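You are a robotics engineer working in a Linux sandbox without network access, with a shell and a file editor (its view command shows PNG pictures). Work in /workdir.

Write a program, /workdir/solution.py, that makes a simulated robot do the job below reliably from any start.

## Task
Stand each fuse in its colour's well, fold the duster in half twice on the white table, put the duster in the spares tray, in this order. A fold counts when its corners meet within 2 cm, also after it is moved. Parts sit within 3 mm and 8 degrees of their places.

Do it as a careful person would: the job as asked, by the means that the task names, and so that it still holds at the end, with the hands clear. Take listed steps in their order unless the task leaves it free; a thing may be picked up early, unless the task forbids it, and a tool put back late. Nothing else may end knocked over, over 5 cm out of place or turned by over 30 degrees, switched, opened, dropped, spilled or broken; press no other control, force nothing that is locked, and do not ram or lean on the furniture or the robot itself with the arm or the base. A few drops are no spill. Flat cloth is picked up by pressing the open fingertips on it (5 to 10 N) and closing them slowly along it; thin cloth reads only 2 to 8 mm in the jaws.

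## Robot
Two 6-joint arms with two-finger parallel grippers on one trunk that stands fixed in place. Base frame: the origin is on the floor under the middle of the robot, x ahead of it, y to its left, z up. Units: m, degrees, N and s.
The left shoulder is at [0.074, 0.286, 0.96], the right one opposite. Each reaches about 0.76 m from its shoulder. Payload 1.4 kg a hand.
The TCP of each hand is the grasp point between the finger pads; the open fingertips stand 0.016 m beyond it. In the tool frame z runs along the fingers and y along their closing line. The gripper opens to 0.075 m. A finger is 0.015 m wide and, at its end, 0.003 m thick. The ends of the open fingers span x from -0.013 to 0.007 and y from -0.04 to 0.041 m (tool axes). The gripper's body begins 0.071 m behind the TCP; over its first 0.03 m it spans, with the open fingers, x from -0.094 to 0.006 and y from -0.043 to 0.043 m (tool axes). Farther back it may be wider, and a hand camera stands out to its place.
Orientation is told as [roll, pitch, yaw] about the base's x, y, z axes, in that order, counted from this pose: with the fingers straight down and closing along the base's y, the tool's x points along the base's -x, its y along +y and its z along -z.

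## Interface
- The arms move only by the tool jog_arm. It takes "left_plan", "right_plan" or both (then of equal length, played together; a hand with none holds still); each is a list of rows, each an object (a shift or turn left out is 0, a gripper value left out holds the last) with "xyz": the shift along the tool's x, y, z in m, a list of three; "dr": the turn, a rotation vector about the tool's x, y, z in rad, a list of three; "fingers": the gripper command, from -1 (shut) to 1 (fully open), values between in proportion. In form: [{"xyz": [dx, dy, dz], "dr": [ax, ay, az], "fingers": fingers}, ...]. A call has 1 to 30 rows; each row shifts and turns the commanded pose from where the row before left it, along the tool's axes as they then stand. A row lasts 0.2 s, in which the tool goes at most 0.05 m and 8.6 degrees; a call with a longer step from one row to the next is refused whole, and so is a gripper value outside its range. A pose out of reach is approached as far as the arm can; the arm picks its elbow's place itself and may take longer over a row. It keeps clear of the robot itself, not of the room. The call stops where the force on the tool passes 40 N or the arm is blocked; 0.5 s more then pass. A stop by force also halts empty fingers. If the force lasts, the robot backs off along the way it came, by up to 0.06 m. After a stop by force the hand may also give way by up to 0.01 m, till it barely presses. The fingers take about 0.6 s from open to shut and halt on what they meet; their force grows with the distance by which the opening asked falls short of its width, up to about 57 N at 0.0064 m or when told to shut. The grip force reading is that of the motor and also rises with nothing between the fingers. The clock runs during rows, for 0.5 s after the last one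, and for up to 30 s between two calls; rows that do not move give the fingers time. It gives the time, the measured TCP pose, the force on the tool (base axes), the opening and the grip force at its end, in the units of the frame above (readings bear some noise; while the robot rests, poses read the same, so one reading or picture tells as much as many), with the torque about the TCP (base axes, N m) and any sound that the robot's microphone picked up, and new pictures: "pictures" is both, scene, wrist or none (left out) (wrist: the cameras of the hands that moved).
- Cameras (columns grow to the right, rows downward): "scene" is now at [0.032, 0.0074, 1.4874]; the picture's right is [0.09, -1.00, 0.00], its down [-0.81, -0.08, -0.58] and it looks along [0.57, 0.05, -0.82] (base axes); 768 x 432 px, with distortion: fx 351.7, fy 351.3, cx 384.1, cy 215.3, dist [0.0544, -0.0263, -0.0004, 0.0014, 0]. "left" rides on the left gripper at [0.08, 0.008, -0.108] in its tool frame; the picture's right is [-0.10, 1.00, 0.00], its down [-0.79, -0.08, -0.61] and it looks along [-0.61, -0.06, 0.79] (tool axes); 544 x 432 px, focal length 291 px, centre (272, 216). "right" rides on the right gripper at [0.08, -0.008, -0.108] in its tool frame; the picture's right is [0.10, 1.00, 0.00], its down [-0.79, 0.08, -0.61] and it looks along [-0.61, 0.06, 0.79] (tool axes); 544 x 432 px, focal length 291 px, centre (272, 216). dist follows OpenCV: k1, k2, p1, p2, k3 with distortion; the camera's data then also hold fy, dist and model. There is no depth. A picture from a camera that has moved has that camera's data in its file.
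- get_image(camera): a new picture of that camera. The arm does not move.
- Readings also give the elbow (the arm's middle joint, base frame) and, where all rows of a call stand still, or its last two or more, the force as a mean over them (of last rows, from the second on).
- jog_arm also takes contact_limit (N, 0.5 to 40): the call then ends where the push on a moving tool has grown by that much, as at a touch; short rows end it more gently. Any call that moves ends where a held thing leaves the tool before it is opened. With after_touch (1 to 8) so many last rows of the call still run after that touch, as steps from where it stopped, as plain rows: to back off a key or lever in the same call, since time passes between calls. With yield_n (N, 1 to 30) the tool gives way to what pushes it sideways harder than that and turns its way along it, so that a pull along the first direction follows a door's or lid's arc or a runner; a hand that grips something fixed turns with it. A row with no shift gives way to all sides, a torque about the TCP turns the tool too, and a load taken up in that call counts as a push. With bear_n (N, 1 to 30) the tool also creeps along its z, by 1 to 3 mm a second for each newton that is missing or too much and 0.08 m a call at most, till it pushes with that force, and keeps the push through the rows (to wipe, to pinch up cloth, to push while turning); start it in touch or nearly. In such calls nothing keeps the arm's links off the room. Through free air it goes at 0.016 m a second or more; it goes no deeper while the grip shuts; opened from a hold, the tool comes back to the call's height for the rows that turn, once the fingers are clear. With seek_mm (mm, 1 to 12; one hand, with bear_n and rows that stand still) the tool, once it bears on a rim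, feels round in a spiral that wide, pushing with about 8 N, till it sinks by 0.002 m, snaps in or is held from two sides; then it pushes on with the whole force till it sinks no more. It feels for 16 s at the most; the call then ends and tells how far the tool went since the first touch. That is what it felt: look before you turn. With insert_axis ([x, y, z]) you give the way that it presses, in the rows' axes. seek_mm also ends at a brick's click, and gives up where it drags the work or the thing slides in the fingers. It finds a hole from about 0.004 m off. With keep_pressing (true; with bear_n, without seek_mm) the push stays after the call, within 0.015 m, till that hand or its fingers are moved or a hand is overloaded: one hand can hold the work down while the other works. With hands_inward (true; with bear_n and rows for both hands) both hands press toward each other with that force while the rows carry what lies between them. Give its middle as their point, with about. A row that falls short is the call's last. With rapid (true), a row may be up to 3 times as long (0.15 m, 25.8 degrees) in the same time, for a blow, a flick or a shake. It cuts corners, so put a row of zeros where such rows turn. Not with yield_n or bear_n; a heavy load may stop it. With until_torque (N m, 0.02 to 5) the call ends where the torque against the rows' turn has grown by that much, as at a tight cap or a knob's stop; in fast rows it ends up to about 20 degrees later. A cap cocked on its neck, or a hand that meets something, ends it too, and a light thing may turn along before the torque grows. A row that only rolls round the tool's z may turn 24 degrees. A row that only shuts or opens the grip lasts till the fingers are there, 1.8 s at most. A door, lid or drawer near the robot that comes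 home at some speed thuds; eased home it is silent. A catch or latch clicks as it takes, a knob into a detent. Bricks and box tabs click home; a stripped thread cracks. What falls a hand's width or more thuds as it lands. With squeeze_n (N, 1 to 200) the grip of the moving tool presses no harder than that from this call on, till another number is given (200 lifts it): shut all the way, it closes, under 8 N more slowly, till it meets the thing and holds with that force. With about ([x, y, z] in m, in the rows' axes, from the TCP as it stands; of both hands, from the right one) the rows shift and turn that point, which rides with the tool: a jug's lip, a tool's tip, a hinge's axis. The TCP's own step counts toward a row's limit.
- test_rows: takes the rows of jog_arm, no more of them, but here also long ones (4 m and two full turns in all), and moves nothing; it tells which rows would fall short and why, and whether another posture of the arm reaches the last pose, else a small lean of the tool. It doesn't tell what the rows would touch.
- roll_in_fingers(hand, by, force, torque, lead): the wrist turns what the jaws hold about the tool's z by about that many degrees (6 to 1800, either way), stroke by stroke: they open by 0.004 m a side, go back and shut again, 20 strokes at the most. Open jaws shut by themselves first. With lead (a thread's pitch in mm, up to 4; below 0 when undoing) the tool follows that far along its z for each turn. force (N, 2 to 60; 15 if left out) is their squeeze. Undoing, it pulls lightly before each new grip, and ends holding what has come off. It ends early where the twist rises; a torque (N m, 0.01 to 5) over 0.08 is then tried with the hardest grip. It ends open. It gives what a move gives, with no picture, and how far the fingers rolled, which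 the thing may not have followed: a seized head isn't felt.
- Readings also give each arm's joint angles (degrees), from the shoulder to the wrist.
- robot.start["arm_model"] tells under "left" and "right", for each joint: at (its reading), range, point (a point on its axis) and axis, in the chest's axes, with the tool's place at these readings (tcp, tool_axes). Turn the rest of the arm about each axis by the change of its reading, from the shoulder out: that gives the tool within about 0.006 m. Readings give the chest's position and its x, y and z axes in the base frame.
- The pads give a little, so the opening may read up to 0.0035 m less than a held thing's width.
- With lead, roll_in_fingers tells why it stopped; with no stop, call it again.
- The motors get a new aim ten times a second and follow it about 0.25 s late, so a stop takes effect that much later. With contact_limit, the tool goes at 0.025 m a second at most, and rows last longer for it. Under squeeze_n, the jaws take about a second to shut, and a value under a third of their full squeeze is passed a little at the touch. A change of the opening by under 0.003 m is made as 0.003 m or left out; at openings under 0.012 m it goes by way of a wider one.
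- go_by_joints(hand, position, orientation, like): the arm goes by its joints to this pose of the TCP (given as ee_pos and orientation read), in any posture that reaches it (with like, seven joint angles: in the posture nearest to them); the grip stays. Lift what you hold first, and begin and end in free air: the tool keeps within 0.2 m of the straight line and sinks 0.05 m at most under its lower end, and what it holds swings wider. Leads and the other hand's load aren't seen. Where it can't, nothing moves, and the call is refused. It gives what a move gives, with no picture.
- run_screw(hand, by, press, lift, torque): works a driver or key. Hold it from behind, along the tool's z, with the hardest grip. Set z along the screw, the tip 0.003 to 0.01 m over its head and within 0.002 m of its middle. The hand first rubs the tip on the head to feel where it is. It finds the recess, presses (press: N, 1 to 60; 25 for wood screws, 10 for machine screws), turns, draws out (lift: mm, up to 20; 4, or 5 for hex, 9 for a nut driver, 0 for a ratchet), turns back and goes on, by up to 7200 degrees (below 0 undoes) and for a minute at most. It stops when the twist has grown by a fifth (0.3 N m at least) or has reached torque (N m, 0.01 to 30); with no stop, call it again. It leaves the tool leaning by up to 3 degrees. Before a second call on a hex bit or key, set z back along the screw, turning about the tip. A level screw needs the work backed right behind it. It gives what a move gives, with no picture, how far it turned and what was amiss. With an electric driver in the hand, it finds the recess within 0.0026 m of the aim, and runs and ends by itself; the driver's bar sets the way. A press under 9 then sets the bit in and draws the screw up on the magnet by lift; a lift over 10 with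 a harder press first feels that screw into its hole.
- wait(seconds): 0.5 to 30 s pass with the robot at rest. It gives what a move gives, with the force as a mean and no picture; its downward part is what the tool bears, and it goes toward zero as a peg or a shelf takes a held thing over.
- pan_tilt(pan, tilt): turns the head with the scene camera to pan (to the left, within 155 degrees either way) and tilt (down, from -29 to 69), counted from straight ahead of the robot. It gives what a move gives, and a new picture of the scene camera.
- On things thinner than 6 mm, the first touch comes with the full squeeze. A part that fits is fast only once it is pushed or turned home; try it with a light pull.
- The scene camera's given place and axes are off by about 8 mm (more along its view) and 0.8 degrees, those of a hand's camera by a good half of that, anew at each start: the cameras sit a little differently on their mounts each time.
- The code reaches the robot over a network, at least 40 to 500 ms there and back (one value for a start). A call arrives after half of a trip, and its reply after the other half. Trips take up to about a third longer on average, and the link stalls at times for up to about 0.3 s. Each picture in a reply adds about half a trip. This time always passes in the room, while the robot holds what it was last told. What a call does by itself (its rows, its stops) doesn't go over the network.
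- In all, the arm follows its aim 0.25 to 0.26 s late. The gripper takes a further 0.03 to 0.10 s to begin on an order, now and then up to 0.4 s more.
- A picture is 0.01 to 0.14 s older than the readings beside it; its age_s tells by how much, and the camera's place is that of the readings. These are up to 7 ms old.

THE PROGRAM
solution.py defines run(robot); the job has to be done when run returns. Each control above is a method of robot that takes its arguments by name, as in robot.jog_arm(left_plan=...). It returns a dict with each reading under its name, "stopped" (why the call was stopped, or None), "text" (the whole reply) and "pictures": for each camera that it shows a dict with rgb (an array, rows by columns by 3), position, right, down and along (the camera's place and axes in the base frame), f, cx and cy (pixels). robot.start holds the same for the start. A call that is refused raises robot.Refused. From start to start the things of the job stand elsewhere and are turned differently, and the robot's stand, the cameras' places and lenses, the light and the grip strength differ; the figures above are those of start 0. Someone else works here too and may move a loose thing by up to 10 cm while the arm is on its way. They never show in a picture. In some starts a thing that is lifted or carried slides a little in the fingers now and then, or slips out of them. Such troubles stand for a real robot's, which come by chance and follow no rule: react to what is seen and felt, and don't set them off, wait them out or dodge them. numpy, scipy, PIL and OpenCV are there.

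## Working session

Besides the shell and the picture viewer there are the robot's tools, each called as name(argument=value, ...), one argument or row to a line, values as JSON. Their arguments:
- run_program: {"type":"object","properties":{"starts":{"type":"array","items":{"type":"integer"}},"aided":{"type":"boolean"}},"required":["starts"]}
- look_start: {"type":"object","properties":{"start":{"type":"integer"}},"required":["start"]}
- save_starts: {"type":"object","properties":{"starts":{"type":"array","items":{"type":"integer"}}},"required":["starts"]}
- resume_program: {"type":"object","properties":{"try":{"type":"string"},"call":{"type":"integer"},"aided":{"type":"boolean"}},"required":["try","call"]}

Start 0 reads:
clock: 0.0
left_ee_pos: [0.2715, 0.0443, 0.9592]
left_orientation: [-0.2, -0.9, -0.2]
left_wrist_force: [0.1, 0.1, 0.3]
left_ft_torque: [-0.02, -0.01, -0.01]
left_grip_width: 0.075
left_gripper_force: 0.0
left_joint angles: [45.3, 19.1, 0.0, 86.8, 73.4, 90.5, 45.1]
left_elbow: [0.135, 0.2239, 1.2089]
right_ee_pos: [0.23, -0.5008, 0.9835]
right_orientation: [-0.4, 0.1, -0.1]
right_wrist_force: [0.5, 0.2, 0.3]
right_ft_torque: [-0.01, 0.02, 0.0]
right_grip_width: 0.075
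right_gripper_force: 0.0
right_joint angles: [-43.0, 4.4, 0.0, 99.2, 76.2, 90.4, -42.8]
right_elbow: [0.0898, -0.3281, 1.2231]
chest position: [0.0001, -0.0, 0.9599]
chest axes: [[1.0, 0.0, 0.0], [0.0, 1.0, 0.0], [0.0, 0.0, 1.0]]
head pan, tilt: [5.4, 54.8]
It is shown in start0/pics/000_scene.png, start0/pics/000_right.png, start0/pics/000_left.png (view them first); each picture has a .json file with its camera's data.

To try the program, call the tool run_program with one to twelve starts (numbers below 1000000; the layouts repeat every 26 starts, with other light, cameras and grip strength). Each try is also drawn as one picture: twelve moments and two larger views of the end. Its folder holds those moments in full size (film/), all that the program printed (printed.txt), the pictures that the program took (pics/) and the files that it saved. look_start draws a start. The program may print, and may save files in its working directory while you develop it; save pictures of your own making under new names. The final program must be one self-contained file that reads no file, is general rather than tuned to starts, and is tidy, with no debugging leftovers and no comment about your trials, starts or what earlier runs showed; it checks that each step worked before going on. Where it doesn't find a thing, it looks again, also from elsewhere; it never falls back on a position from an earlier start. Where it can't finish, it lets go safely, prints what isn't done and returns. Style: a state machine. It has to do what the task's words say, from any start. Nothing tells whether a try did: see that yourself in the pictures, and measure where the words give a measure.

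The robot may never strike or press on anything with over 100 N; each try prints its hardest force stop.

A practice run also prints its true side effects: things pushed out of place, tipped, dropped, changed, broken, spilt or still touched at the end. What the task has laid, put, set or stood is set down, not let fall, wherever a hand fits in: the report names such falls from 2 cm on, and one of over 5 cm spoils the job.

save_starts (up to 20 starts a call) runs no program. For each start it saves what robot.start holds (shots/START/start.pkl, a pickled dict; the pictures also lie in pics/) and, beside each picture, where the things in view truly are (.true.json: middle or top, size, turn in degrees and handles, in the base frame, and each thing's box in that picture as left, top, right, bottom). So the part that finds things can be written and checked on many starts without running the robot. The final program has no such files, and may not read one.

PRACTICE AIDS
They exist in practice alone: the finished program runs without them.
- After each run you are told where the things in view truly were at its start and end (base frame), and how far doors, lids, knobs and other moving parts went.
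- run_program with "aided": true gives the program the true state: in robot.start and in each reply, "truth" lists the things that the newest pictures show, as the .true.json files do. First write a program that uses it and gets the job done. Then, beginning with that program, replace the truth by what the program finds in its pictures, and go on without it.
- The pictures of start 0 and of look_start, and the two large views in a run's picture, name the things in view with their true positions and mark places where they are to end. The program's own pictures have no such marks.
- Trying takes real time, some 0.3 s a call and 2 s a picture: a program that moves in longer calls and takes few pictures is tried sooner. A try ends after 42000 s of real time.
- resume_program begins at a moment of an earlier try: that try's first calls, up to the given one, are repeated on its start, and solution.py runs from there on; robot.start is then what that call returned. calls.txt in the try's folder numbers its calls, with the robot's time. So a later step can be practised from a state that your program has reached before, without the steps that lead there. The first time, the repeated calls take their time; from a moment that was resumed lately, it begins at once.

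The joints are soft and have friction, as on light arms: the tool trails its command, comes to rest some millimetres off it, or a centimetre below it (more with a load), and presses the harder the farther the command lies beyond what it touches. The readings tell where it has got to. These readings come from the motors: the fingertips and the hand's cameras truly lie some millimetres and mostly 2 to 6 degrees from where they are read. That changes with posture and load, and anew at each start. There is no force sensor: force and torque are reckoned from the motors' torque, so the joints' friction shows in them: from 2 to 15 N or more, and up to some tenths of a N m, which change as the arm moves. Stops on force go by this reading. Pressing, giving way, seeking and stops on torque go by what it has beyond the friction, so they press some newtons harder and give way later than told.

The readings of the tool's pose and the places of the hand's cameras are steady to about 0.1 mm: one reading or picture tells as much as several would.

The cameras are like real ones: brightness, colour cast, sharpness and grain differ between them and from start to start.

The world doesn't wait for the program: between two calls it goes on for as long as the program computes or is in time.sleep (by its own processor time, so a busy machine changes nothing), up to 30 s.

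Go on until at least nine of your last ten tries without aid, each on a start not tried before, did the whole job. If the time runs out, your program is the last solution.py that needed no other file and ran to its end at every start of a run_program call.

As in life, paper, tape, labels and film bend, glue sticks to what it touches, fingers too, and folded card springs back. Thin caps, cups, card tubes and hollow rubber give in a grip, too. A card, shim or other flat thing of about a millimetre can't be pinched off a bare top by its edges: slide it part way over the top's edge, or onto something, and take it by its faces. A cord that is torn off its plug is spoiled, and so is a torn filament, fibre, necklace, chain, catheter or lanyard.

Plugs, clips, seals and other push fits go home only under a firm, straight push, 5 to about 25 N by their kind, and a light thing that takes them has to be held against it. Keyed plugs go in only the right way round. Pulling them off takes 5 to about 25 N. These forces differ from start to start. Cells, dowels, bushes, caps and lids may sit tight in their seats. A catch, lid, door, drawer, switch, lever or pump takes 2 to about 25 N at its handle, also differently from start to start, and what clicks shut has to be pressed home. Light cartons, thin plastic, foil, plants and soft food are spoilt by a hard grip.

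```bash
cd /workdir; ls -laR . | head -50; cat start0/pics/*.json; nproc; python3 -V
```

```text
.:
total 16
drwxr-xr-x  4 agent agent 4096 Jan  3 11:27 .
drwxr-xr-x 22 root  root  4096 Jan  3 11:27 ..
drwxr-xr-x  2 agent agent 4096 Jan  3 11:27 pics
drwxr-xr-x  3 agent agent 4096 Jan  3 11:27 start0

./pics:
total 8
drwxr-xr-x 2 agent agent 4096 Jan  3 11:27 .
drwxr-xr-x 4 agent agent 4096 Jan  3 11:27 ..

./start0:
total 12
drwxr-xr-x 3 agent agent 4096 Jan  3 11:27 .
drwxr-xr-x 4 agent agent 4096 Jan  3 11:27 ..
drwxr-xr-x 2 agent agent 4096 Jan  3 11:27 pics

./start0/pics:
total 1264
drwxr-xr-x 2 agent agent   4096 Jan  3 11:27 .
drwxr-xr-x 3 agent agent   4096 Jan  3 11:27 ..
-rw-r--r-- 1 agent agent    198 Jan  1  1970 000_left.json
-rw-r--r-- 1 agent agent 364139 Jan  1  1970 000_left.png
-rw-r--r-- 1 agent agent    198 Jan  1  1970 000_right.json
-rw-r--r-- 1 agent agent 371694 Jan  1  1970 000_right.png
-rw-r--r-- 1 agent agent    275 Jan  1  1970 000_scene.json
-rw-r--r-- 1 agent agent 536264 Jan  1  1970 000_scene.png
{"position": [0.1905, 0.0521, 1.0667], "right": [0.102, 0.9948, -0.0028], "down": [0.7778, -0.078, 0.6237], "along": [0.6202, -0.0658, -0.7817], "f": 290.6, "cx": 272.0, "cy": 216.0, "age_s": 0.023}{"position": [0.1508, -0.5082, 1.0926], "right": [-0.0947, 0.9955, -0.0071], "down": [0.7891, 0.0794, 0.609], "along": [0.6069, 0.052, -0.7931], "f": 290.6, "cx": 272.0, "cy": 216.0, "age_s": 0.041}{"position": [0.032, 0.0074, 1.4874], "right": [0.0944, -0.9955, 0.0], "down": [-0.8131, -0.0771, -0.5771], "along": [0.5745, 0.0545, -0.8167], "f": 351.7, "cx": 384.1, "cy": 215.3, "fy": 351.3, "dist": [0.0544, -0.0263, -0.0004, 0.0014, 0], "model": "radial", "age_s": 0.03}2
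Python 3.13.15
```

View /workdir/start0/pics/000_scene.png

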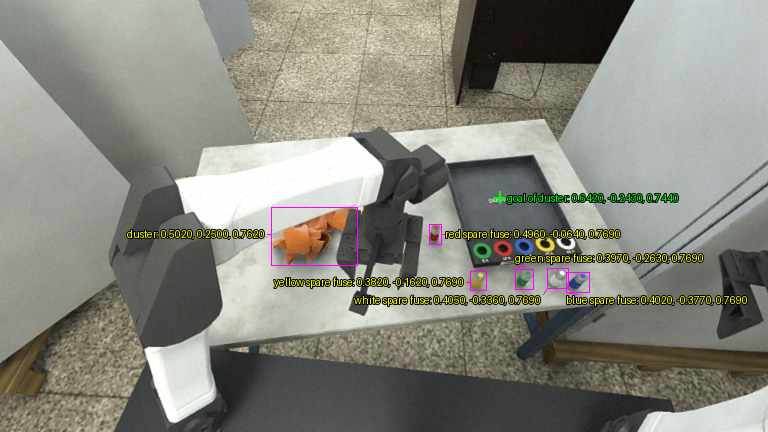

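View /workdir/start0/pics/000_right.png

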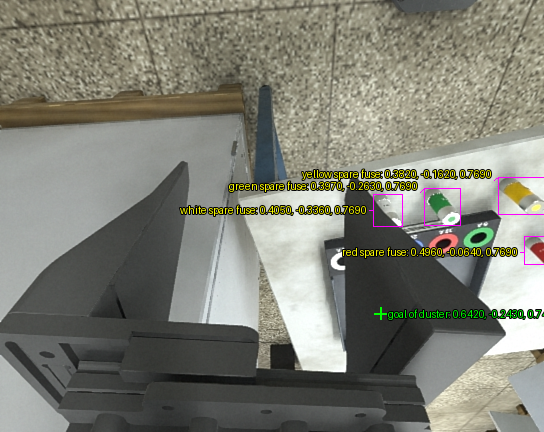

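View /workdir/start0/pics/000_left.png

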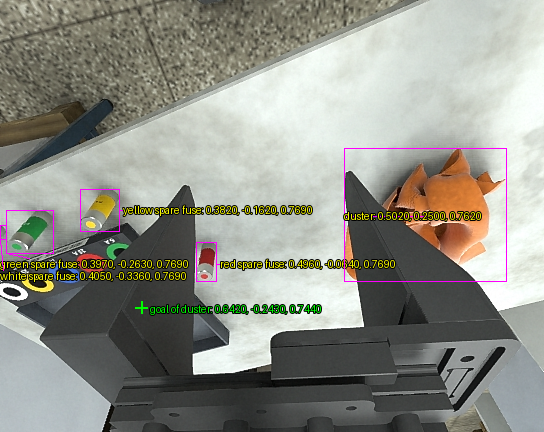

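save_starts(
  starts=[0,1,2,3,4,5,6,7,8,9,10,11,12],
)

```text
shots/0: start.pkl, pics/000_scene.true.json, pics/000_right.true.json, pics/000_left.true.json
shots/1: start.pkl, pics/000_scene.true.json, pics/000_right.true.json, pics/000_left.true.json
shots/2: start.pkl, pics/000_scene.true.json, pics/000_right.true.json, pics/000_left.true.json
shots/3: start.pkl, pics/000_scene.true.json, pics/000_right.true.json, pics/000_left.true.json
shots/4: start.pkl, pics/000_scene.true.json, pics/000_right.true.json, pics/000_left.true.json
shots/5: start.pkl, pics/000_scene.true.json, pics/000_right.true.json, pics/000_left.true.json
shots/6: start.pkl, pics/000_scene.true.json, pics/000_right.true.json, pics/000_left.true.json
shots/7: start.pkl, pics/000_scene.true.json, pics/000_right.true.json, pics/000_left.true.json
shots/8: start.pkl, pics/000_scene.true.json, pics/000_right.true.json, pics/000_left.true.json
shots/9: start.pkl, pics/000_scene.true.json, pics/000_right.true.json, pics/000_left.true.json
shots/10: start.pkl, pics/000_scene.true.json, pics/000_right.true.json, pics/000_left.true.json
shots/11: start.pkl, pics/000_scene.true.json, pics/000_right.true.json, pics/000_left.true.json
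shots/12: start.pkl, pics/000_scene.true.json, pics/000_right.true.json, pics/000_left.true.json
```

look_start(
  start=1,
)

```text
clock: 0.0
left_ee_pos: [0.275, 0.0077, 0.9591]
left_orientation: [0.0, -0.9, -0.3]
left_wrist_force: [0.3, -0.3, 0.4]
left_ft_torque: [-0.03, 0.01, -0.01]
left_grip_width: 0.0751
left_gripper_force: 0.1
left_joint angles: [48.8, 26.0, 0.0, 77.1, 76.3, 90.7, 48.4]
left_elbow: [0.149, 0.198, 1.1971]
right_ee_pos: [0.2871, -0.2704, 1.0199]
right_orientation: [0.6, -0.3, 0.2]
right_wrist_force: [0.2, 0.3, 0.3]
right_ft_torque: [0.02, -0.01, 0.02]
right_grip_width: 0.0751
right_gripper_force: 0.1
right_joint angles: [5.9, 0.3, 0.0, 95.2, 84.2, 89.4, 5.7]
right_elbow: [0.081, -0.2982, 1.224]
chest position: [0.0001, -0.0001, 0.96]
chest axes: [[1.0, 0.0, 0.0], [0.0, 1.0, 0.0], [0.0, 0.0, 1.0]]
head pan, tilt: [-0.8, 62.5]
pictures: runs/002_start1/pics/000_scene.png, runs/002_start1/pics/000_right.png, runs/002_start1/pics/000_left.png
```

save_starts(
  starts=[13,14,15,16,17,18,19,20,21,22,23,24,25],
)

```text
shots/13: start.pkl, pics/000_scene.true.json, pics/000_right.true.json, pics/000_left.true.json
shots/14: start.pkl, pics/000_scene.true.json, pics/000_right.true.json, pics/000_left.true.json
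shots/15: start.pkl, pics/000_scene.true.json, pics/000_right.true.json, pics/000_left.true.json
shots/16: start.pkl, pics/000_scene.true.json, pics/000_right.true.json, pics/000_left.true.json
shots/17: start.pkl, pics/000_scene.true.json, pics/000_right.true.json, pics/000_left.true.json
shots/18: start.pkl, pics/000_scene.true.json, pics/000_right.true.json, pics/000_left.true.json
shots/19: start.pkl, pics/000_scene.true.json, pics/000_right.true.json, pics/000_left.true.json
shots/20: start.pkl, pics/000_scene.true.json, pics/000_right.true.json, pics/000_left.true.json
shots/21: start.pkl, pics/000_scene.true.json, pics/000_right.true.json, pics/000_left.true.json
shots/22: start.pkl, pics/000_scene.true.json, pics/000_right.true.json, pics/000_left.true.json
shots/23: start.pkl, pics/000_scene.true.json, pics/000_right.true.json, pics/000_left.true.json
shots/24: start.pkl, pics/000_scene.true.json, pics/000_right.true.json, pics/000_left.true.json
shots/25: start.pkl, pics/000_scene.true.json, pics/000_right.true.json, pics/000_left.true.json
```

```bash
cd /workdir; cat shots/0/pics/000_scene.true.json; echo; python3 -c "
import pickle
d=pickle.load(open('shots/0/start.pkl','rb'))
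for k,v in d.items():
    if k=='pictures':
        for c,p in v.items(): print(c,{a:(b if a!='rgb' else b.shape) for a,b in p.items()})
    else: print(k,':',v)
"; pip list 2>/dev/null; free -g
```

```text
{"time_s": 0.0, "things": [{"name": "green spare fuse", "centre": [0.397, -0.263, 0.769], "size": [0.022, 0.022, 0.058], "yaw": -96.0, "tilt": 0, "foot_top_z": [0.74, 0.798], "box": [515, 269, 533, 289]}, {"name": "red spare fuse", "centre": [0.496, -0.064, 0.769], "size": [0.022, 0.022, 0.058], "yaw": -45.0, "tilt": 0, "foot_top_z": [0.74, 0.798], "box": [429, 224, 441, 244]}, {"name": "blue spare fuse", "centre": [0.402, -0.377, 0.769], "size": [0.022, 0.022, 0.058], "yaw": -85.0, "tilt": 0, "foot_top_z": [0.74, 0.798], "box": [566, 272, 589, 292]}, {"name": "yellow spare fuse", "centre": [0.382, -0.162, 0.769], "size": [0.022, 0.022, 0.058], "yaw": -106.0, "tilt": 0, "foot_top_z": [0.74, 0.798], "box": [470, 271, 486, 290]}, {"name": "white spare fuse", "centre": [0.405, -0.336, 0.769], "size": [0.022, 0.022, 0.058], "yaw": -78.0, "tilt": 0, "foot_top_z": [0.74, 0.798], "box": [547, 268, 568, 288]}, {"name": "duster", "centre": [0.502, 0.25, 0.762], "corners": [[0.597, 0.379, 0.741], [0.393, 0.283, 0.741], [0.493, 0.147, 0.741], [0.61, 0.165, 0.756]], "top_z": 0.818, "own_corners": [[0.434, 0.33, 0.741], [0.428, 0.2, 0.768], [0.493, 0.147, 0.741], [0.597, 0.379, 0.741]], "lies_open": 0.29, "box": [271, 207, 357, 265]}, {"name": "white table", "top": [0.581, 0.05, 0.74], "size": [1.06, 0.59], "yaw": -77.0}, {"name": "spares tray", "top": [0.642, -0.243, 0.744], "size": [0.246, 0.248], "yaw": -77.0}]}
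stopped : None
text : clock: 0.0
left_ee_pos: [0.2715, 0.0443, 0.9592]
left_orientation: [-0.2, -0.9, -0.2]
left_wrist_force: [0.1, 0.1, 0.3]
left_ft_torque: [-0.02, -0.01, -0.01]
left_grip_width: 0.075
left_gripper_force: 0.0
left_joint angles: [45.3, 19.1, 0.0, 86.8, 73.4, 90.5, 45.1]
left_elbow: [0.135, 0.2239, 1.2089]
right_ee_pos: [0.23, -0.5008, 0.9835]
right_orientation: [-0.4, 0.1, -0.1]
right_wrist_force: [0.5, 0.2, 0.3]
right_ft_torque: [-0.01, 0.02, 0.0]
right_grip_width: 0.075
right_gripper_force: 0.0
right_joint angles: [-43.0, 4.4, 0.0, 99.2, 76.2, 90.4, -42.8]
right_elbow: [0.0898, -0.3281, 1.2231]
chest position: [0.0001, -0.0, 0.9599]
chest axes: [[1.0, 0.0, 0.0], [0.0, 1.0, 0.0], [0.0, 0.0, 1.0]]
head pan, tilt: [5.4, 54.8]
clock : 0.0
left_ee_pos : [0.2715, 0.0443, 0.9592]
left_orientation : [-0.2, -0.9, -0.2]
left_wrist_force : [0.1, 0.1, 0.3]
left_ft_torque : [-0.02, -0.01, -0.01]
left_grip_width : 0.075
left_gripper_force : 0.0
left_joint angles : [45.3, 19.1, 0.0, 86.8, 73.4, 90.5, 45.1]
left_elbow : [0.135, 0.2239, 1.2089]
right_ee_pos : [0.23, -0.5008, 0.9835]
right_orientation : [-0.4, 0.1, -0.1]
right_wrist_force : [0.5, 0.2, 0.3]
right_ft_torque : [-0.01, 0.02, 0.0]
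right_grip_width : 0.075
right_gripper_force : 0.0
right_joint angles : [-43.0, 4.4, 0.0, 99.2, 76.2, 90.4, -42.8]
right_elbow : [0.0898, -0.3281, 1.2231]
chest position : [0.0001, -0.0, 0.9599]
chest axes : [[1.0, 0.0, 0.0], [0.0, 1.0, 0.0], [0.0, 0.0, 1.0]]
head pan, tilt : [5.4, 54.8]
scene {'position': array([0.032 , 0.0074, 1.4874]), 'right': array([ 0.0944, -0.9955,  0.    ]), 'down': array([-0.8131, -0.0771, -0.5771]), 'along': array([ 0.5745,  0.0545, -0.8167]), 'f': 351.7, 'cx': 384.1, 'cy': 215.3, 'fy': 351.3, 'dist': array([ 0.0544, -0.0263, -0.0004,  0.0014,  0.    ]), 'model': 'radial', 'age_s': 0.03, 'rgb': (432, 768, 3)}
right {'position': array([ 0.1508, -0.5082,  1.0926]), 'right': array([-0.0947,  0.9955, -0.0071]), 'down': array([0.7891, 0.0794, 0.609 ]), 'along': array([ 0.6069,  0.052 , -0.7931]), 'f': 290.6, 'cx': 272.0, 'cy': 216.0, 'age_s': 0.041, 'rgb': (432, 544, 3)}
left {'position': array([0.1905, 0.0521, 1.0667]), 'right': array([ 0.102 ,  0.9948, -0.0028]), 'down': array([ 0.7778, -0.078 ,  0.6237]), 'along': array([ 0.6202, -0.0658, -0.7817]), 'f': 290.6, 'cx': 272.0, 'cy': 216.0, 'age_s': 0.023, 'rgb': (432, 544, 3)}
arm_model : {'left': {'at': [45.3, 19.09, 0.0, 86.78, 73.37, 90.48, 45.05], 'range': [[-148.0, 173.0], [-88.0, 118.0], [0.0, 0.0], [2.0, 175.0], [-88.0, 88.0], [2.0, 178.0], [-118.0, 118.0]], 'point': [[0.06, 0.3, -0.0409], [0.0741, 0.2858, 0.0], [0.0741, 0.2858, 0.0], [0.1348, 0.2244, 0.2495], [0.3121, 0.0452, 0.2402], [0.3406, 0.0165, 0.1667], [0.3133, 0.0445, 0.1309]], 'axis': [[0.0, 0.0, -1.0], [0.7107, 0.7035, 0.0], [0.0, 0.0, 0.0], [0.7107, 0.7035, 0.0], [0.7107, 0.7035, 0.0], [0.7034, -0.7107, 0.0132], [-0.0152, 0.0035, 0.9999]], 'slides': [False, False, False, False, False, False, False], 'tcp': [0.2713, 0.0442, -0.0007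], 'tool_axes': [[-0.9999, 0.0042, -0.0152], [0.0043, 1.0, -0.0034], [0.0152, -0.0035, -0.9999]]}, 'right': {'at': [-42.98, 4.45, 0.0, 99.23, 76.17, 90.37, -42.84], 'range': [[-148.0, 173.0], [-88.0, 118.0], [0.0, 0.0], [2.0, 175.0], [-88.0, 88.0], [2.0, 178.0], [-118.0, 118.0]], 'point': [[0.06, -0.3, -0.0409], [0.0746, -0.3136, 0.0], [0.0746, -0.3136, 0.0], [0.0896, -0.3276, 0.2632], [0.2741, -0.4995, 0.2636], [0.3032, -0.5266, 0.1897], [0.2742, -0.4999, 0.1543]], 'axis': [[0.0, 0.0, 1.0], [0.6818, 0.7316, 0.0], [0.0, 0.0, 0.0], [0.6818, 0.7316, 0.0], [0.6818, 0.7316, 0.0], [-0.7316, 0.6818, -0.0027], [-0.0024, -0.0066, -1.0]], 'slides': [False, False, False, False, False, False, False], 'tcp': [0.2299, -0.5007, 0.0234], 'tool_axes': [[-1.0, 0.0025, 0.0023], [0.0025, 1.0, -0.0066], [-0.0024, -0.0066, -1.0]]}}
               total        used        free      shared  buff/cache   available
Mem:               3           0           3           0           0           3
Swap:              0           0           0
```

```bash
cd /workdir; python3 -c "
import json,pickle,numpy as np,cv2
ims=[]
for s in range(26):
    d=pickle.load(open(f'shots/{s}/start.pkl','rb'))
    T={}
    for c in ['scene','left','right']:
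        for t in json.load(open(f'shots/{s}/pics/000_{c}.true.json'))['things']:
            T[t['name']]=t
    print('==',s,d['left_ee_pos'],d['right_ee_pos'],d['head pan, tilt'],d['chest position'])
    for n,t in T.items():
        if 'fuse' in n: print('   ',n[:6],t['centre'],t['size'],t['tilt'],end=';')
    print()
    for n,t in T.items():
        if 'fuse' not in n: print('   ',{k:v for k,v in t.items() if k not in('box','corners')})
    im=d['pictures']['scene']['rgb'][:,:,::-1].copy()
    cv2.putText(im,str(s),(10,30),0,1,(0,0,255),2)
    ims.append(im)
for k in range(5):
    sub=ims[k*6:(k+1)*6]
    while len(sub)<6: sub.append(np.zeros_like(ims[0]))
    cv2.imwrite(f'/tmp/m{k}.png',np.vstack([np.hstack(sub[i:i+2]) for i in (0,2,4)]))
"
```

```text
== 0 [0.2715, 0.0443, 0.9592] [0.23, -0.5008, 0.9835] [5.4, 54.8] [0.0001, -0.0, 0.9599]
    green  [0.397, -0.263, 0.769] [0.022, 0.022, 0.058] 0;    red sp [0.496, -0.064, 0.769] [0.022, 0.022, 0.058] 0;    blue s [0.402, -0.377, 0.769] [0.022, 0.022, 0.058] 0;    yellow [0.382, -0.162, 0.769] [0.022, 0.022, 0.058] 0;    white  [0.405, -0.336, 0.769] [0.022, 0.022, 0.058] 0;
    {'name': 'duster', 'centre': [0.502, 0.25, 0.762], 'top_z': 0.818, 'own_corners': [[0.434, 0.33, 0.741], [0.428, 0.2, 0.768], [0.493, 0.147, 0.741], [0.597, 0.379, 0.741]], 'lies_open': 0.29}
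    {'name': 'white table', 'top': [0.581, 0.05, 0.74], 'size': [1.06, 0.59], 'yaw': -77.0}
    {'name': 'spares tray', 'top': [0.642, -0.243, 0.744], 'size': [0.246, 0.248], 'yaw': -77.0}
== 1 [0.275, 0.0077, 0.9591] [0.2871, -0.2704, 1.0199] [-0.8, 62.5] [0.0001, -0.0001, 0.96]
    green  [0.306, -0.33, 0.769] [0.022, 0.022, 0.058] 0;    red sp [0.301, -0.127, 0.769] [0.022, 0.022, 0.058] 0;    blue s [0.342, -0.467, 0.769] [0.022, 0.022, 0.058] 0;    yellow [0.304, -0.233, 0.769] [0.022, 0.022, 0.058] 0;    white  [0.323, -0.42, 0.769] [0.022, 0.022, 0.058] 0;
    {'name': 'duster', 'centre': [0.469, 0.184, 0.762], 'top_z': 0.818, 'own_corners': [[0.407, 0.269, 0.741], [0.392, 0.139, 0.768], [0.453, 0.082, 0.741], [0.573, 0.306, 0.741]], 'lies_open': 0.29}
    {'name': 'white table', 'top': [0.533, -0.021, 0.74], 'size': [1.06, 0.59], 'yaw': -81.0}
    {'name': 'spares tray', 'centre': [0.544, -0.323, 0.755], 'size': [0.256, 0.32, 0.03], 'yaw': -81.0, 'tilt': 0, 'foot_top_z': [0.74, 0.77]}
== 2 [0.3197, 0.1069, 0.9594] [0.323, -0.2259, 0.9843] [6.9, 60.7] [0.0001, -0.0, 0.9599]
    green  [0.388, -0.235, 0.769] [0.022, 0.022, 0.058] 0;    red sp [0.471, -0.045, 0.769] [0.022, 0.022, 0.058] 0;    blue s [0.535, -0.426, 0.769] [0.022, 0.022, 0.058] 0;    yellow [0.379, -0.176, 0.769] [0.022, 0.022, 0.058] 0;    white  [0.423, -0.347, 0.769] [0.022, 0.022, 0.058] 0;
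    {'name': 'duster', 'centre': [0.492, 0.272, 0.762], 'top_z': 0.818, 'own_corners': [[0.421, 0.349, 0.741], [0.42, 0.219, 0.768], [0.487, 0.169, 0.741], [0.581, 0.404, 0.741]], 'lies_open': 0.29}
    {'name': 'white table', 'top': [0.579, 0.076, 0.74], 'size': [1.06, 0.59], 'yaw': -75.0}
    {'name': 'spares tray', 'centre': [0.623, -0.223, 0.755], 'size': [0.256, 0.32, 0.03], 'yaw': -75.0, 'tilt': 0, 'foot_top_z': [0.74, 0.77]}
== 3 [0.2749, 0.0139, 0.9591] [0.3062, -0.2484, 0.958] [-4.1, 62.0] [0.0001, -0.0001, 0.9599]
    green  [0.298, -0.284, 0.769] [0.022, 0.022, 0.058] 0;    red sp [0.269, -0.168, 0.769] [0.022, 0.022, 0.058] 0;    blue s [0.311, -0.423, 0.769] [0.022, 0.022, 0.058] 0;    yellow [0.285, -0.218, 0.769] [0.022, 0.022, 0.058] 0;    white  [0.3, -0.333, 0.769] [0.022, 0.022, 0.058] 0;
    {'name': 'duster', 'centre': [0.479, 0.199, 0.762], 'top_z': 0.818, 'own_corners': [[0.423, 0.288, 0.741], [0.398, 0.16, 0.768], [0.455, 0.098, 0.741], [0.592, 0.312, 0.741]], 'lies_open': 0.29}
    {'name': 'white table', 'top': [0.527, -0.01, 0.74], 'size': [1.06, 0.59], 'yaw': -86.0}
    {'name': 'spares tray', 'centre': [0.514, -0.312, 0.755], 'size': [0.256, 0.32, 0.03], 'yaw': -86.0, 'tilt': 0, 'foot_top_z': [0.74, 0.77]}
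== 4 [0.2725, 0.0477, 0.959] [0.322, -0.3358, 0.9578] [2.3, 58.1] [-0.0, 0.0001, 0.9601]
    green  [0.323, -0.283, 0.769] [0.022, 0.022, 0.058] 0;    red sp [0.284, -0.19, 0.769] [0.022, 0.022, 0.058] 0;    blue s [0.373, -0.461, 0.769] [0.022, 0.022, 0.058] 0;    yellow [0.292, -0.111, 0.769] [0.022, 0.022, 0.058] 0;    white  [0.33, -0.337, 0.769] [0.022, 0.022, 0.058] 0;
    {'name': 'duster', 'centre': [0.428, 0.215, 0.762], 'top_z': 0.818, 'own_corners': [[0.36, 0.296, 0.741], [0.353, 0.166, 0.768], [0.418, 0.112, 0.741], [0.524, 0.343, 0.741]], 'lies_open': 0.29}
    {'name': 'white table', 'top': [0.504, 0.014, 0.74], 'size': [1.06, 0.59], 'yaw': -78.0}
    {'name': 'spares tray', 'centre': [0.532, -0.286, 0.755], 'size': [0.256, 0.32, 0.03], 'yaw': -78.0, 'tilt': 0, 'foot_top_z': [0.74, 0.77]}
== 5 [0.2739, 0.0061, 0.96] [0.3052, -0.3648, 1.0208] [-11.9, 61.6] [0.0, -0.0001, 0.96]
    green  [0.278, -0.343, 0.769] [0.022, 0.022, 0.058] 0;    red sp [0.401, -0.155, 0.769] [0.022, 0.022, 0.058] 0;    blue s [0.302, -0.462, 0.769] [0.022, 0.022, 0.058] 0;    yellow [0.286, -0.249, 0.769] [0.022, 0.022, 0.058] 0;    white  [0.277, -0.414, 0.769] [0.022, 0.022, 0.058] 0;
    {'name': 'duster', 'centre': [0.454, 0.16, 0.762], 'top_z': 0.818, 'own_corners': [[0.396, 0.248, 0.741], [0.374, 0.119, 0.768], [0.433, 0.059, 0.741], [0.563, 0.277, 0.741]], 'lies_open': 0.29}
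    {'name': 'white table', 'top': [0.508, -0.048, 0.74], 'size': [1.06, 0.59], 'yaw': -84.0}
    {'name': 'spares tray', 'centre': [0.503, -0.35, 0.755], 'size': [0.256, 0.32, 0.03], 'yaw': -84.0, 'tilt': 0, 'foot_top_z': [0.74, 0.77]}
== 6 [0.2719, -0.0357, 0.9612] [0.292, -0.3051, 1.0235] [-6.4, 64.4] [-0.0001, -0.0001, 0.9599]
    green  [0.244, -0.33, 0.769] [0.022, 0.022, 0.058] 0;    red sp [0.279, -0.18, 0.769] [0.022, 0.022, 0.058] 0;    blue s [0.249, -0.452, 0.769] [0.022, 0.022, 0.058] 0;    yellow [0.251, -0.22, 0.769] [0.022, 0.022, 0.058] 0;    white  [0.25, -0.405, 0.769] [0.022, 0.022, 0.058] 0;
    {'name': 'duster', 'centre': [0.451, 0.155, 0.762], 'top_z': 0.818, 'own_corners': [[0.396, 0.244, 0.741], [0.37, 0.117, 0.768], [0.426, 0.054, 0.741], [0.565, 0.267, 0.741]], 'lies_open': 0.29}
    {'name': 'white table', 'top': [0.497, -0.055, 0.74], 'size': [1.06, 0.59], 'yaw': -86.0}
    {'name': 'spares tray', 'centre': [0.48, -0.357, 0.755], 'size': [0.256, 0.32, 0.03], 'yaw': -86.0, 'tilt': 0, 'foot_top_z': [0.74, 0.77]}
== 7 [0.3223, 0.0838, 0.9597] [0.3524, -0.2984, 0.9582] [6.4, 62.9] [-0.0, 0.0, 0.9602]
    green  [0.346, -0.268, 0.769] [0.022, 0.022, 0.058] 0;    red sp [0.345, -0.072, 0.769] [0.022, 0.022, 0.058] 0;    blue s [0.474, -0.442, 0.769] [0.022, 0.022, 0.058] 0;    yellow [0.299, -0.18, 0.769] [0.022, 0.022, 0.058] 0;    white  [0.337, -0.315, 0.769] [0.022, 0.022, 0.058] 0;
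    {'name': 'duster', 'centre': [0.425, 0.256, 0.762], 'top_z': 0.818, 'own_corners': [[0.354, 0.333, 0.741], [0.354, 0.203, 0.768], [0.421, 0.153, 0.741], [0.514, 0.389, 0.741]], 'lies_open': 0.29}
    {'name': 'white table', 'top': [0.513, 0.06, 0.74], 'size': [1.06, 0.59], 'yaw': -75.0}
    {'name': 'spares tray', 'centre': [0.559, -0.238, 0.755], 'size': [0.256, 0.32, 0.03], 'yaw': -75.0, 'tilt': 0, 'foot_top_z': [0.74, 0.77]}
== 8 [0.2624, 0.0767, 1.0011] [0.2835, -0.1764, 0.9971] [14.3, 62.4] [-0.0001, -0.0001, 0.96]
    green  [0.317, -0.218, 0.769] [0.022, 0.022, 0.058] 0;    red sp [0.285, -0.092, 0.769] [0.022, 0.022, 0.058] 0;    blue s [0.364, -0.336, 0.769] [0.022, 0.022, 0.058] 0;    yellow [0.292, -0.139, 0.769] [0.022, 0.022, 0.058] 0;    white  [0.337, -0.283, 0.769] [0.022, 0.022, 0.058] 0;
    {'name': 'duster', 'centre': [0.402, 0.316, 0.762], 'top_z': 0.818, 'own_corners': [[0.329, 0.391, 0.741], [0.331, 0.261, 0.768], [0.4, 0.212, 0.741], [0.488, 0.45, 0.741]], 'lies_open': 0.29}
    {'name': 'white table', 'top': [0.493, 0.121, 0.74], 'size': [1.06, 0.59], 'yaw': -74.0}
    {'name': 'spares tray', 'centre': [0.545, -0.176, 0.755], 'size': [0.256, 0.32, 0.03], 'yaw': -74.0, 'tilt': 0, 'foot_top_z': [0.74, 0.77]}
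== 9 [0.2737, 0.028, 0.9591] [0.2962, -0.306, 1.0179] [-0.6, 63.2] [-0.0001, 0.0001, 0.9599]
    green  [0.271, -0.331, 0.769] [0.022, 0.022, 0.058] 0;    red sp [0.283, -0.128, 0.769] [0.022, 0.022, 0.058] 0;    blue s [0.303, -0.453, 0.769] [0.022, 0.022, 0.058] 0;    yellow [0.26, -0.198, 0.769] [0.022, 0.022, 0.058] 0;    white  [0.3, -0.408, 0.769] [0.022, 0.022, 0.058] 0;
    {'name': 'duster', 'centre': [0.437, 0.182, 0.762], 'top_z': 0.818, 'own_corners': [[0.376, 0.267, 0.741], [0.359, 0.138, 0.768], [0.42, 0.08, 0.741], [0.542, 0.303, 0.741]], 'lies_open': 0.29}
    {'name': 'white table', 'top': [0.5, -0.024, 0.74], 'size': [1.06, 0.59], 'yaw': -82.0}
    {'name': 'spares tray', 'centre': [0.507, -0.326, 0.755], 'size': [0.256, 0.32, 0.03], 'yaw': -82.0, 'tilt': 0, 'foot_top_z': [0.74, 0.77]}
== 10 [0.2728, 0.035, 0.9589] [0.3066, -0.2491, 0.984] [4.9, 63.4] [-0.0002, 0.0001, 0.9599]
    green  [0.333, -0.297, 0.769] [0.022, 0.022, 0.058] 0;    red sp [0.296, -0.118, 0.769] [0.022, 0.022, 0.058] 0;    blue s [0.362, -0.415, 0.769] [0.022, 0.022, 0.058] 0;    yellow [0.31, -0.249, 0.769] [0.022, 0.022, 0.058] 0;    white  [0.34, -0.364, 0.769] [0.022, 0.022, 0.058] 0;
    {'name': 'duster', 'centre': [0.413, 0.233, 0.762], 'top_z': 0.818, 'own_corners': [[0.342, 0.309, 0.741], [0.342, 0.179, 0.768], [0.41, 0.129, 0.741], [0.502, 0.366, 0.741]], 'lies_open': 0.29}
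    {'name': 'white table', 'top': [0.501, 0.037, 0.74], 'size': [1.06, 0.59], 'yaw': -75.0}
    {'name': 'spares tray', 'centre': [0.547, -0.262, 0.755], 'size': [0.256, 0.32, 0.03], 'yaw': -75.0, 'tilt': 0, 'foot_top_z': [0.74, 0.77]}
== 11 [0.2754, 0.0026, 0.9603] [0.3138, -0.2395, 0.9579] [-2.3, 64.6] [-0.0001, 0.0001, 0.9602]
    green  [0.34, -0.308, 0.769] [0.022, 0.022, 0.058] 0;    red sp [0.375, -0.114, 0.769] [0.022, 0.022, 0.058] 0;    blue s [0.396, -0.472, 0.769] [0.022, 0.022, 0.058] 0;    yellow [0.33, -0.229, 0.769] [0.022, 0.022, 0.058] 0;    white  [0.348, -0.383, 0.769] [0.022, 0.022, 0.058] 0;
    {'name': 'duster', 'centre': [0.446, 0.207, 0.762], 'top_z': 0.818, 'own_corners': [[0.376, 0.285, 0.741], [0.373, 0.155, 0.768], [0.44, 0.104, 0.741], [0.538, 0.338, 0.741]], 'lies_open': 0.29}
    {'name': 'white table', 'top': [0.529, 0.009, 0.74], 'size': [1.06, 0.59], 'yaw': -76.0}
    {'name': 'spares tray', 'centre': [0.567, -0.291, 0.755], 'size': [0.256, 0.32, 0.03], 'yaw': -76.0, 'tilt': 0, 'foot_top_z': [0.74, 0.77]}
== 12 [0.2704, 0.051, 0.9587] [0.3325, -0.2138, 0.9584] [-5.4, 66.0] [0.0, -0.0002, 0.9601]
    green  [0.278, -0.248, 0.769] [0.022, 0.022, 0.058] 0;    red sp [0.289, -0.133, 0.769] [0.022, 0.022, 0.058] 0;    blue s [0.327, -0.425, 0.769] [0.022, 0.022, 0.058] 0;    yellow [0.294, -0.201, 0.769] [0.022, 0.022, 0.058] 0;    white  [0.289, -0.311, 0.769] [0.022, 0.022, 0.058] 0;
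    {'name': 'duster', 'centre': [0.431, 0.251, 0.762], 'top_z': 0.818, 'own_corners': [[0.367, 0.334, 0.741], [0.355, 0.205, 0.768], [0.417, 0.148, 0.741], [0.533, 0.374, 0.741]], 'lies_open': 0.29}
    {'name': 'white table', 'top': [0.499, 0.047, 0.74], 'size': [1.06, 0.59], 'yaw': -80.0}
    {'name': 'spares tray', 'centre': [0.514, -0.254, 0.755], 'size': [0.256, 0.32, 0.03], 'yaw': -80.0, 'tilt': 0, 'foot_top_z': [0.74, 0.77]}
== 13 [0.2698, 0.04, 0.9969] [0.3122, -0.2408, 0.9582] [-0.6, 62.2] [-0.0001, -0.0, 0.9599]
    green  [0.347, -0.313, 0.769] [0.022, 0.022, 0.058] 0;    red sp [0.381, -0.116, 0.769] [0.022, 0.022, 0.058] 0;    blue s [0.384, -0.422, 0.769] [0.022, 0.022, 0.058] 0;    yellow [0.3, -0.123, 0.769] [0.022, 0.022, 0.058] 0;    white  [0.33, -0.269, 0.769] [0.022, 0.022, 0.058] 0;
    {'name': 'duster', 'centre': [0.439, 0.206, 0.762], 'top_z': 0.818, 'own_corners': [[0.367, 0.283, 0.741], [0.368, 0.153, 0.768], [0.435, 0.103, 0.741], [0.528, 0.339, 0.741]], 'lies_open': 0.29}
    {'name': 'white table', 'top': [0.527, 0.011, 0.74], 'size': [1.06, 0.59], 'yaw': -75.0}
    {'name': 'spares tray', 'centre': [0.573, -0.288, 0.755], 'size': [0.256, 0.32, 0.03], 'yaw': -75.0, 'tilt': 0, 'foot_top_z': [0.74, 0.77]}
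== 14 [0.2746, 0.0222, 0.9597] [0.305, -0.2505, 0.9577] [-4.1, 65.1] [-0.0001, 0.0, 0.96]
    green  [0.334, -0.312, 0.769] [0.022, 0.022, 0.058] 0;    red sp [0.346, -0.11, 0.769] [0.022, 0.022, 0.058] 0;    blue s [0.347, -0.473, 0.769] [0.022, 0.022, 0.058] 0;    yellow [0.302, -0.183, 0.769] [0.022, 0.022, 0.058] 0;    white  [0.328, -0.248, 0.769] [0.022, 0.022, 0.058] 0;
    {'name': 'duster', 'centre': [0.449, 0.201, 0.762], 'top_z': 0.818, 'own_corners': [[0.383, 0.283, 0.741], [0.373, 0.154, 0.768], [0.437, 0.098, 0.741], [0.548, 0.327, 0.741]], 'lies_open': 0.29}
    {'name': 'white table', 'top': [0.521, -0.001, 0.74], 'size': [1.06, 0.59], 'yaw': -79.0}
    {'name': 'spares tray', 'centre': [0.543, -0.302, 0.755], 'size': [0.256, 0.32, 0.03], 'yaw': -79.0, 'tilt': 0, 'foot_top_z': [0.74, 0.77]}
== 15 [0.2702, 0.0582, 0.9822] [0.2939, -0.2628, 0.9578] [2.5, 63.9] [-0.0001, 0.0, 0.9601]
    green  [0.32, -0.288, 0.769] [0.022, 0.022, 0.058] 0;    red sp [0.3, -0.082, 0.769] [0.022, 0.022, 0.058] 0;    blue s [0.361, -0.422, 0.769] [0.022, 0.022, 0.058] 0;    yellow [0.318, -0.231, 0.769] [0.022, 0.022, 0.058] 0;    white  [0.347, -0.366, 0.769] [0.022, 0.022, 0.058] 0;
    {'name': 'duster', 'centre': [0.415, 0.23, 0.762], 'top_z': 0.818, 'own_corners': [[0.344, 0.307, 0.741], [0.344, 0.177, 0.768], [0.411, 0.127, 0.741], [0.504, 0.363, 0.741]], 'lies_open': 0.29}
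    {'name': 'white table', 'top': [0.503, 0.034, 0.74], 'size': [1.06, 0.59], 'yaw': -75.0}
    {'name': 'spares tray', 'centre': [0.548, -0.264, 0.755], 'size': [0.256, 0.32, 0.03], 'yaw': -75.0, 'tilt': 0, 'foot_top_z': [0.74, 0.77]}
== 16 [0.2726, 0.0326, 0.9594] [0.2935, -0.2641, 0.982] [4.1, 64.1] [-0.0001, -0.0002, 0.96]
    green  [0.306, -0.284, 0.769] [0.022, 0.022, 0.058] 0;    red sp [0.279, -0.124, 0.769] [0.022, 0.022, 0.058] 0;    blue s [0.5, -0.452, 0.769] [0.022, 0.022, 0.058] 0;    yellow [0.332, -0.216, 0.769] [0.022, 0.022, 0.058] 0;    white  [0.342, -0.345, 0.769] [0.022, 0.022, 0.058] 0;
    {'name': 'duster', 'centre': [0.42, 0.24, 0.762], 'top_z': 0.818, 'own_corners': [[0.349, 0.317, 0.741], [0.347, 0.187, 0.768], [0.414, 0.136, 0.741], [0.51, 0.371, 0.741]], 'lies_open': 0.29}
    {'name': 'white table', 'top': [0.505, 0.043, 0.74], 'size': [1.06, 0.59], 'yaw': -75.0}
    {'name': 'spares tray', 'centre': [0.546, -0.257, 0.755], 'size': [0.256, 0.32, 0.03], 'yaw': -75.0, 'tilt': 0, 'foot_top_z': [0.74, 0.77]}
== 17 [0.2748, 0.0125, 0.9592] [0.3557, -0.3522, 0.9583] [2.7, 62.7] [-0.0, -0.0002, 0.96]
    green  [0.344, -0.306, 0.769] [0.022, 0.022, 0.058] 0;    red sp [0.368, -0.11, 0.769] [0.022, 0.022, 0.058] 0;    blue s [0.382, -0.433, 0.769] [0.022, 0.022, 0.058] 0;    yellow [0.324, -0.259, 0.769] [0.022, 0.022, 0.058] 0;    white  [0.365, -0.375, 0.769] [0.022, 0.022, 0.058] 0;
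    {'name': 'duster', 'centre': [0.441, 0.207, 0.762], 'top_z': 0.818, 'own_corners': [[0.371, 0.285, 0.741], [0.369, 0.155, 0.768], [0.436, 0.104, 0.741], [0.532, 0.338, 0.741]], 'lies_open': 0.29}
    {'name': 'white table', 'top': [0.526, 0.01, 0.74], 'size': [1.06, 0.59], 'yaw': -76.0}
    {'name': 'spares tray', 'centre': [0.567, -0.29, 0.755], 'size': [0.256, 0.32, 0.03], 'yaw': -76.0, 'tilt': 0, 'foot_top_z': [0.74, 0.77]}
== 18 [0.2679, 0.0483, 0.9595] [0.3148, -0.2388, 1.0008] [6.6, 65.0] [0.0, -0.0001, 0.9602]
    green  [0.299, -0.283, 0.769] [0.022, 0.022, 0.058] 0;    red sp [0.252, -0.119, 0.769] [0.022, 0.022, 0.058] 0;    blue s [0.326, -0.393, 0.769] [0.022, 0.022, 0.058] 0;    yellow [0.278, -0.201, 0.769] [0.022, 0.022, 0.058] 0;    white  [0.311, -0.342, 0.769] [0.022, 0.022, 0.058] 0;
    {'name': 'duster', 'centre': [0.422, 0.238, 0.762], 'top_z': 0.818, 'own_corners': [[0.356, 0.319, 0.741], [0.347, 0.189, 0.768], [0.411, 0.135, 0.741], [0.52, 0.364, 0.741]], 'lies_open': 0.29}
    {'name': 'white table', 'top': [0.496, 0.036, 0.74], 'size': [1.06, 0.59], 'yaw': -79.0}
    {'name': 'spares tray', 'centre': [0.521, -0.265, 0.755], 'size': [0.256, 0.32, 0.03], 'yaw': -79.0, 'tilt': 0, 'foot_top_z': [0.74, 0.77]}
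== 19 [0.2695, 0.0375, 0.9589] [0.2678, -0.2842, 0.958] [-1.6, 63.0] [0.0001, -0.0, 0.9601]
    green  [0.291, -0.306, 0.769] [0.022, 0.022, 0.058] 0;    red sp [0.353, -0.138, 0.769] [0.022, 0.022, 0.058] 0;    blue s [0.422, -0.507, 0.769] [0.022, 0.022, 0.058] 0;    yellow [0.283, -0.181, 0.769] [0.022, 0.022, 0.058] 0;    white  [0.318, -0.396, 0.769] [0.022, 0.022, 0.058] 0;
    {'name': 'duster', 'centre': [0.466, 0.179, 0.762], 'top_z': 0.818, 'own_corners': [[0.406, 0.265, 0.741], [0.388, 0.136, 0.768], [0.448, 0.077, 0.741], [0.573, 0.298, 0.741]], 'lies_open': 0.29}
    {'name': 'white table', 'top': [0.525, -0.028, 0.74], 'size': [1.06, 0.59], 'yaw': -83.0}
    {'name': 'spares tray', 'centre': [0.528, -0.33, 0.755], 'size': [0.256, 0.32, 0.03], 'yaw': -83.0, 'tilt': 0, 'foot_top_z': [0.74, 0.77]}
== 20 [0.2713, 0.0429, 0.9584] [0.2865, -0.2707, 1.009] [0.1, 64.2] [0.0, -0.0001, 0.9602]
    green  [0.308, -0.295, 0.769] [0.022, 0.022, 0.058] 0;    red sp [0.418, -0.094, 0.769] [0.022, 0.022, 0.058] 0;    blue s [0.345, -0.399, 0.769] [0.022, 0.022, 0.058] 0;    yellow [0.317, -0.187, 0.769] [0.022, 0.022, 0.058] 0;    white  [0.325, -0.34, 0.769] [0.022, 0.022, 0.058] 0;
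    {'name': 'duster', 'centre': [0.437, 0.219, 0.762], 'top_z': 0.818, 'own_corners': [[0.37, 0.3, 0.741], [0.363, 0.17, 0.768], [0.428, 0.116, 0.741], [0.533, 0.347, 0.741]], 'lies_open': 0.29}
    {'name': 'white table', 'top': [0.515, 0.019, 0.74], 'size': [1.06, 0.59], 'yaw': -78.0}
    {'name': 'spares tray', 'centre': [0.545, -0.281, 0.755], 'size': [0.256, 0.32, 0.03], 'yaw': -78.0, 'tilt': 0, 'foot_top_z': [0.74, 0.77]}
== 21 [0.2741, 0.0066, 0.9824] [0.2497, -0.3034, 0.9943] [-6.4, 64.9] [0.0, 0.0001, 0.96]
    green  [0.276, -0.317, 0.769] [0.022, 0.022, 0.058] 0;    red sp [0.29, -0.129, 0.769] [0.022, 0.022, 0.058] 0;    blue s [0.366, -0.521, 0.769] [0.022, 0.022, 0.058] 0;    yellow [0.236, -0.159, 0.769] [0.022, 0.022, 0.058] 0;    white  [0.257, -0.412, 0.769] [0.022, 0.022, 0.058] 0;
    {'name': 'duster', 'centre': [0.447, 0.17, 0.762], 'top_z': 0.818, 'own_corners': [[0.39, 0.258, 0.741], [0.367, 0.13, 0.768], [0.424, 0.069, 0.741], [0.558, 0.285, 0.741]], 'lies_open': 0.29}
    {'name': 'white table', 'top': [0.497, -0.039, 0.74], 'size': [1.06, 0.59], 'yaw': -85.0}
    {'name': 'spares tray', 'centre': [0.488, -0.341, 0.755], 'size': [0.256, 0.32, 0.03], 'yaw': -85.0, 'tilt': 0, 'foot_top_z': [0.74, 0.77]}
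== 22 [0.3179, 0.1001, 0.9592] [0.2933, -0.1594, 0.9877] [7.9, 61.9] [-0.0001, 0.0, 0.9601]
    green  [0.356, -0.258, 0.769] [0.022, 0.022, 0.058] 0;    red sp [0.36, -0.096, 0.769] [0.022, 0.022, 0.058] 0;    blue s [0.412, -0.395, 0.769] [0.022, 0.022, 0.058] 0;    yellow [0.344, -0.151, 0.769] [0.022, 0.022, 0.058] 0;    white  [0.382, -0.335, 0.769] [0.022, 0.022, 0.058] 0;
    {'name': 'duster', 'centre': [0.438, 0.271, 0.762], 'top_z': 0.818, 'own_corners': [[0.364, 0.345, 0.741], [0.368, 0.215, 0.768], [0.437, 0.167, 0.741], [0.523, 0.406, 0.741]], 'lies_open': 0.29}
    {'name': 'white table', 'top': [0.531, 0.077, 0.74], 'size': [1.06, 0.59], 'yaw': -73.0}
    {'name': 'spares tray', 'centre': [0.584, -0.22, 0.755], 'size': [0.256, 0.32, 0.03], 'yaw': -73.0, 'tilt': 0, 'foot_top_z': [0.74, 0.77]}
== 23 [0.2696, 0.0577, 0.9582] [0.3505, -0.1831, 0.9584] [5.6, 59.2] [-0.0, -0.0, 0.9602]
    green  [0.413, -0.256, 0.769] [0.022, 0.022, 0.058] 0;    red sp [0.463, -0.034, 0.769] [0.022, 0.022, 0.058] 0;    blue s [0.441, -0.379, 0.769] [0.022, 0.022, 0.058] 0;    yellow [0.423, -0.125, 0.769] [0.022, 0.022, 0.058] 0;    white  [0.44, -0.297, 0.769] [0.022, 0.022, 0.058] 0;
    {'name': 'duster', 'centre': [0.571, 0.246, 0.762], 'top_z': 0.818, 'own_corners': [[0.508, 0.33, 0.741], [0.493, 0.201, 0.768], [0.555, 0.144, 0.741], [0.674, 0.368, 0.741]], 'lies_open': 0.29}
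    {'name': 'white table', 'top': [0.636, 0.041, 0.74], 'size': [1.06, 0.59], 'yaw': -81.0}
    {'name': 'spares tray', 'centre': [0.647, -0.26, 0.755], 'size': [0.256, 0.32, 0.03], 'yaw': -81.0, 'tilt': 0, 'foot_top_z': [0.74, 0.77]}
== 24 [0.2742, 0.0257, 0.9587] [0.3162, -0.2367, 1.0226] [2.3, 62.5] [0.0001, 0.0, 0.9601]
    green  [0.336, -0.287, 0.769] [0.022, 0.022, 0.058] 0;    red sp [0.423, -0.072, 0.769] [0.022, 0.022, 0.058] 0;    blue s [0.425, -0.457, 0.769] [0.022, 0.022, 0.058] 0;    yellow [0.32, -0.238, 0.769] [0.022, 0.022, 0.058] 0;    white  [0.369, -0.385, 0.769] [0.022, 0.022, 0.058] 0;
    {'name': 'duster', 'centre': [0.444, 0.236, 0.762], 'top_z': 0.818, 'own_corners': [[0.374, 0.314, 0.741], [0.372, 0.184, 0.768], [0.439, 0.132, 0.741], [0.535, 0.367, 0.741]], 'lies_open': 0.29}
    {'name': 'white table', 'top': [0.529, 0.039, 0.74], 'size': [1.06, 0.59], 'yaw': -76.0}
    {'name': 'spares tray', 'centre': [0.57, -0.261, 0.755], 'size': [0.256, 0.32, 0.03], 'yaw': -76.0, 'tilt': 0, 'foot_top_z': [0.74, 0.77]}
== 25 [0.2747, 0.0015, 0.9599] [0.2965, -0.3227, 0.9575] [3.9, 65.5] [-0.0, 0.0001, 0.96]
    green  [0.304, -0.293, 0.769] [0.022, 0.022, 0.058] 0;    red sp [0.294, -0.14, 0.769] [0.022, 0.022, 0.058] 0;    blue s [0.301, -0.429, 0.769] [0.022, 0.022, 0.058] 0;    yellow [0.299, -0.229, 0.769] [0.022, 0.022, 0.058] 0;    white  [0.286, -0.374, 0.769] [0.022, 0.022, 0.058] 0;
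    {'name': 'duster', 'centre': [0.443, 0.202, 0.762], 'top_z': 0.818, 'own_corners': [[0.381, 0.286, 0.741], [0.365, 0.157, 0.768], [0.426, 0.099, 0.741], [0.547, 0.323, 0.741]], 'lies_open': 0.29}
    {'name': 'white table', 'top': [0.506, -0.004, 0.74], 'size': [1.06, 0.59], 'yaw': -82.0}
    {'name': 'spares tray', 'centre': [0.516, -0.305, 0.755], 'size': [0.256, 0.32, 0.03], 'yaw': -82.0, 'tilt': 0, 'foot_top_z': [0.74, 0.77]}
```

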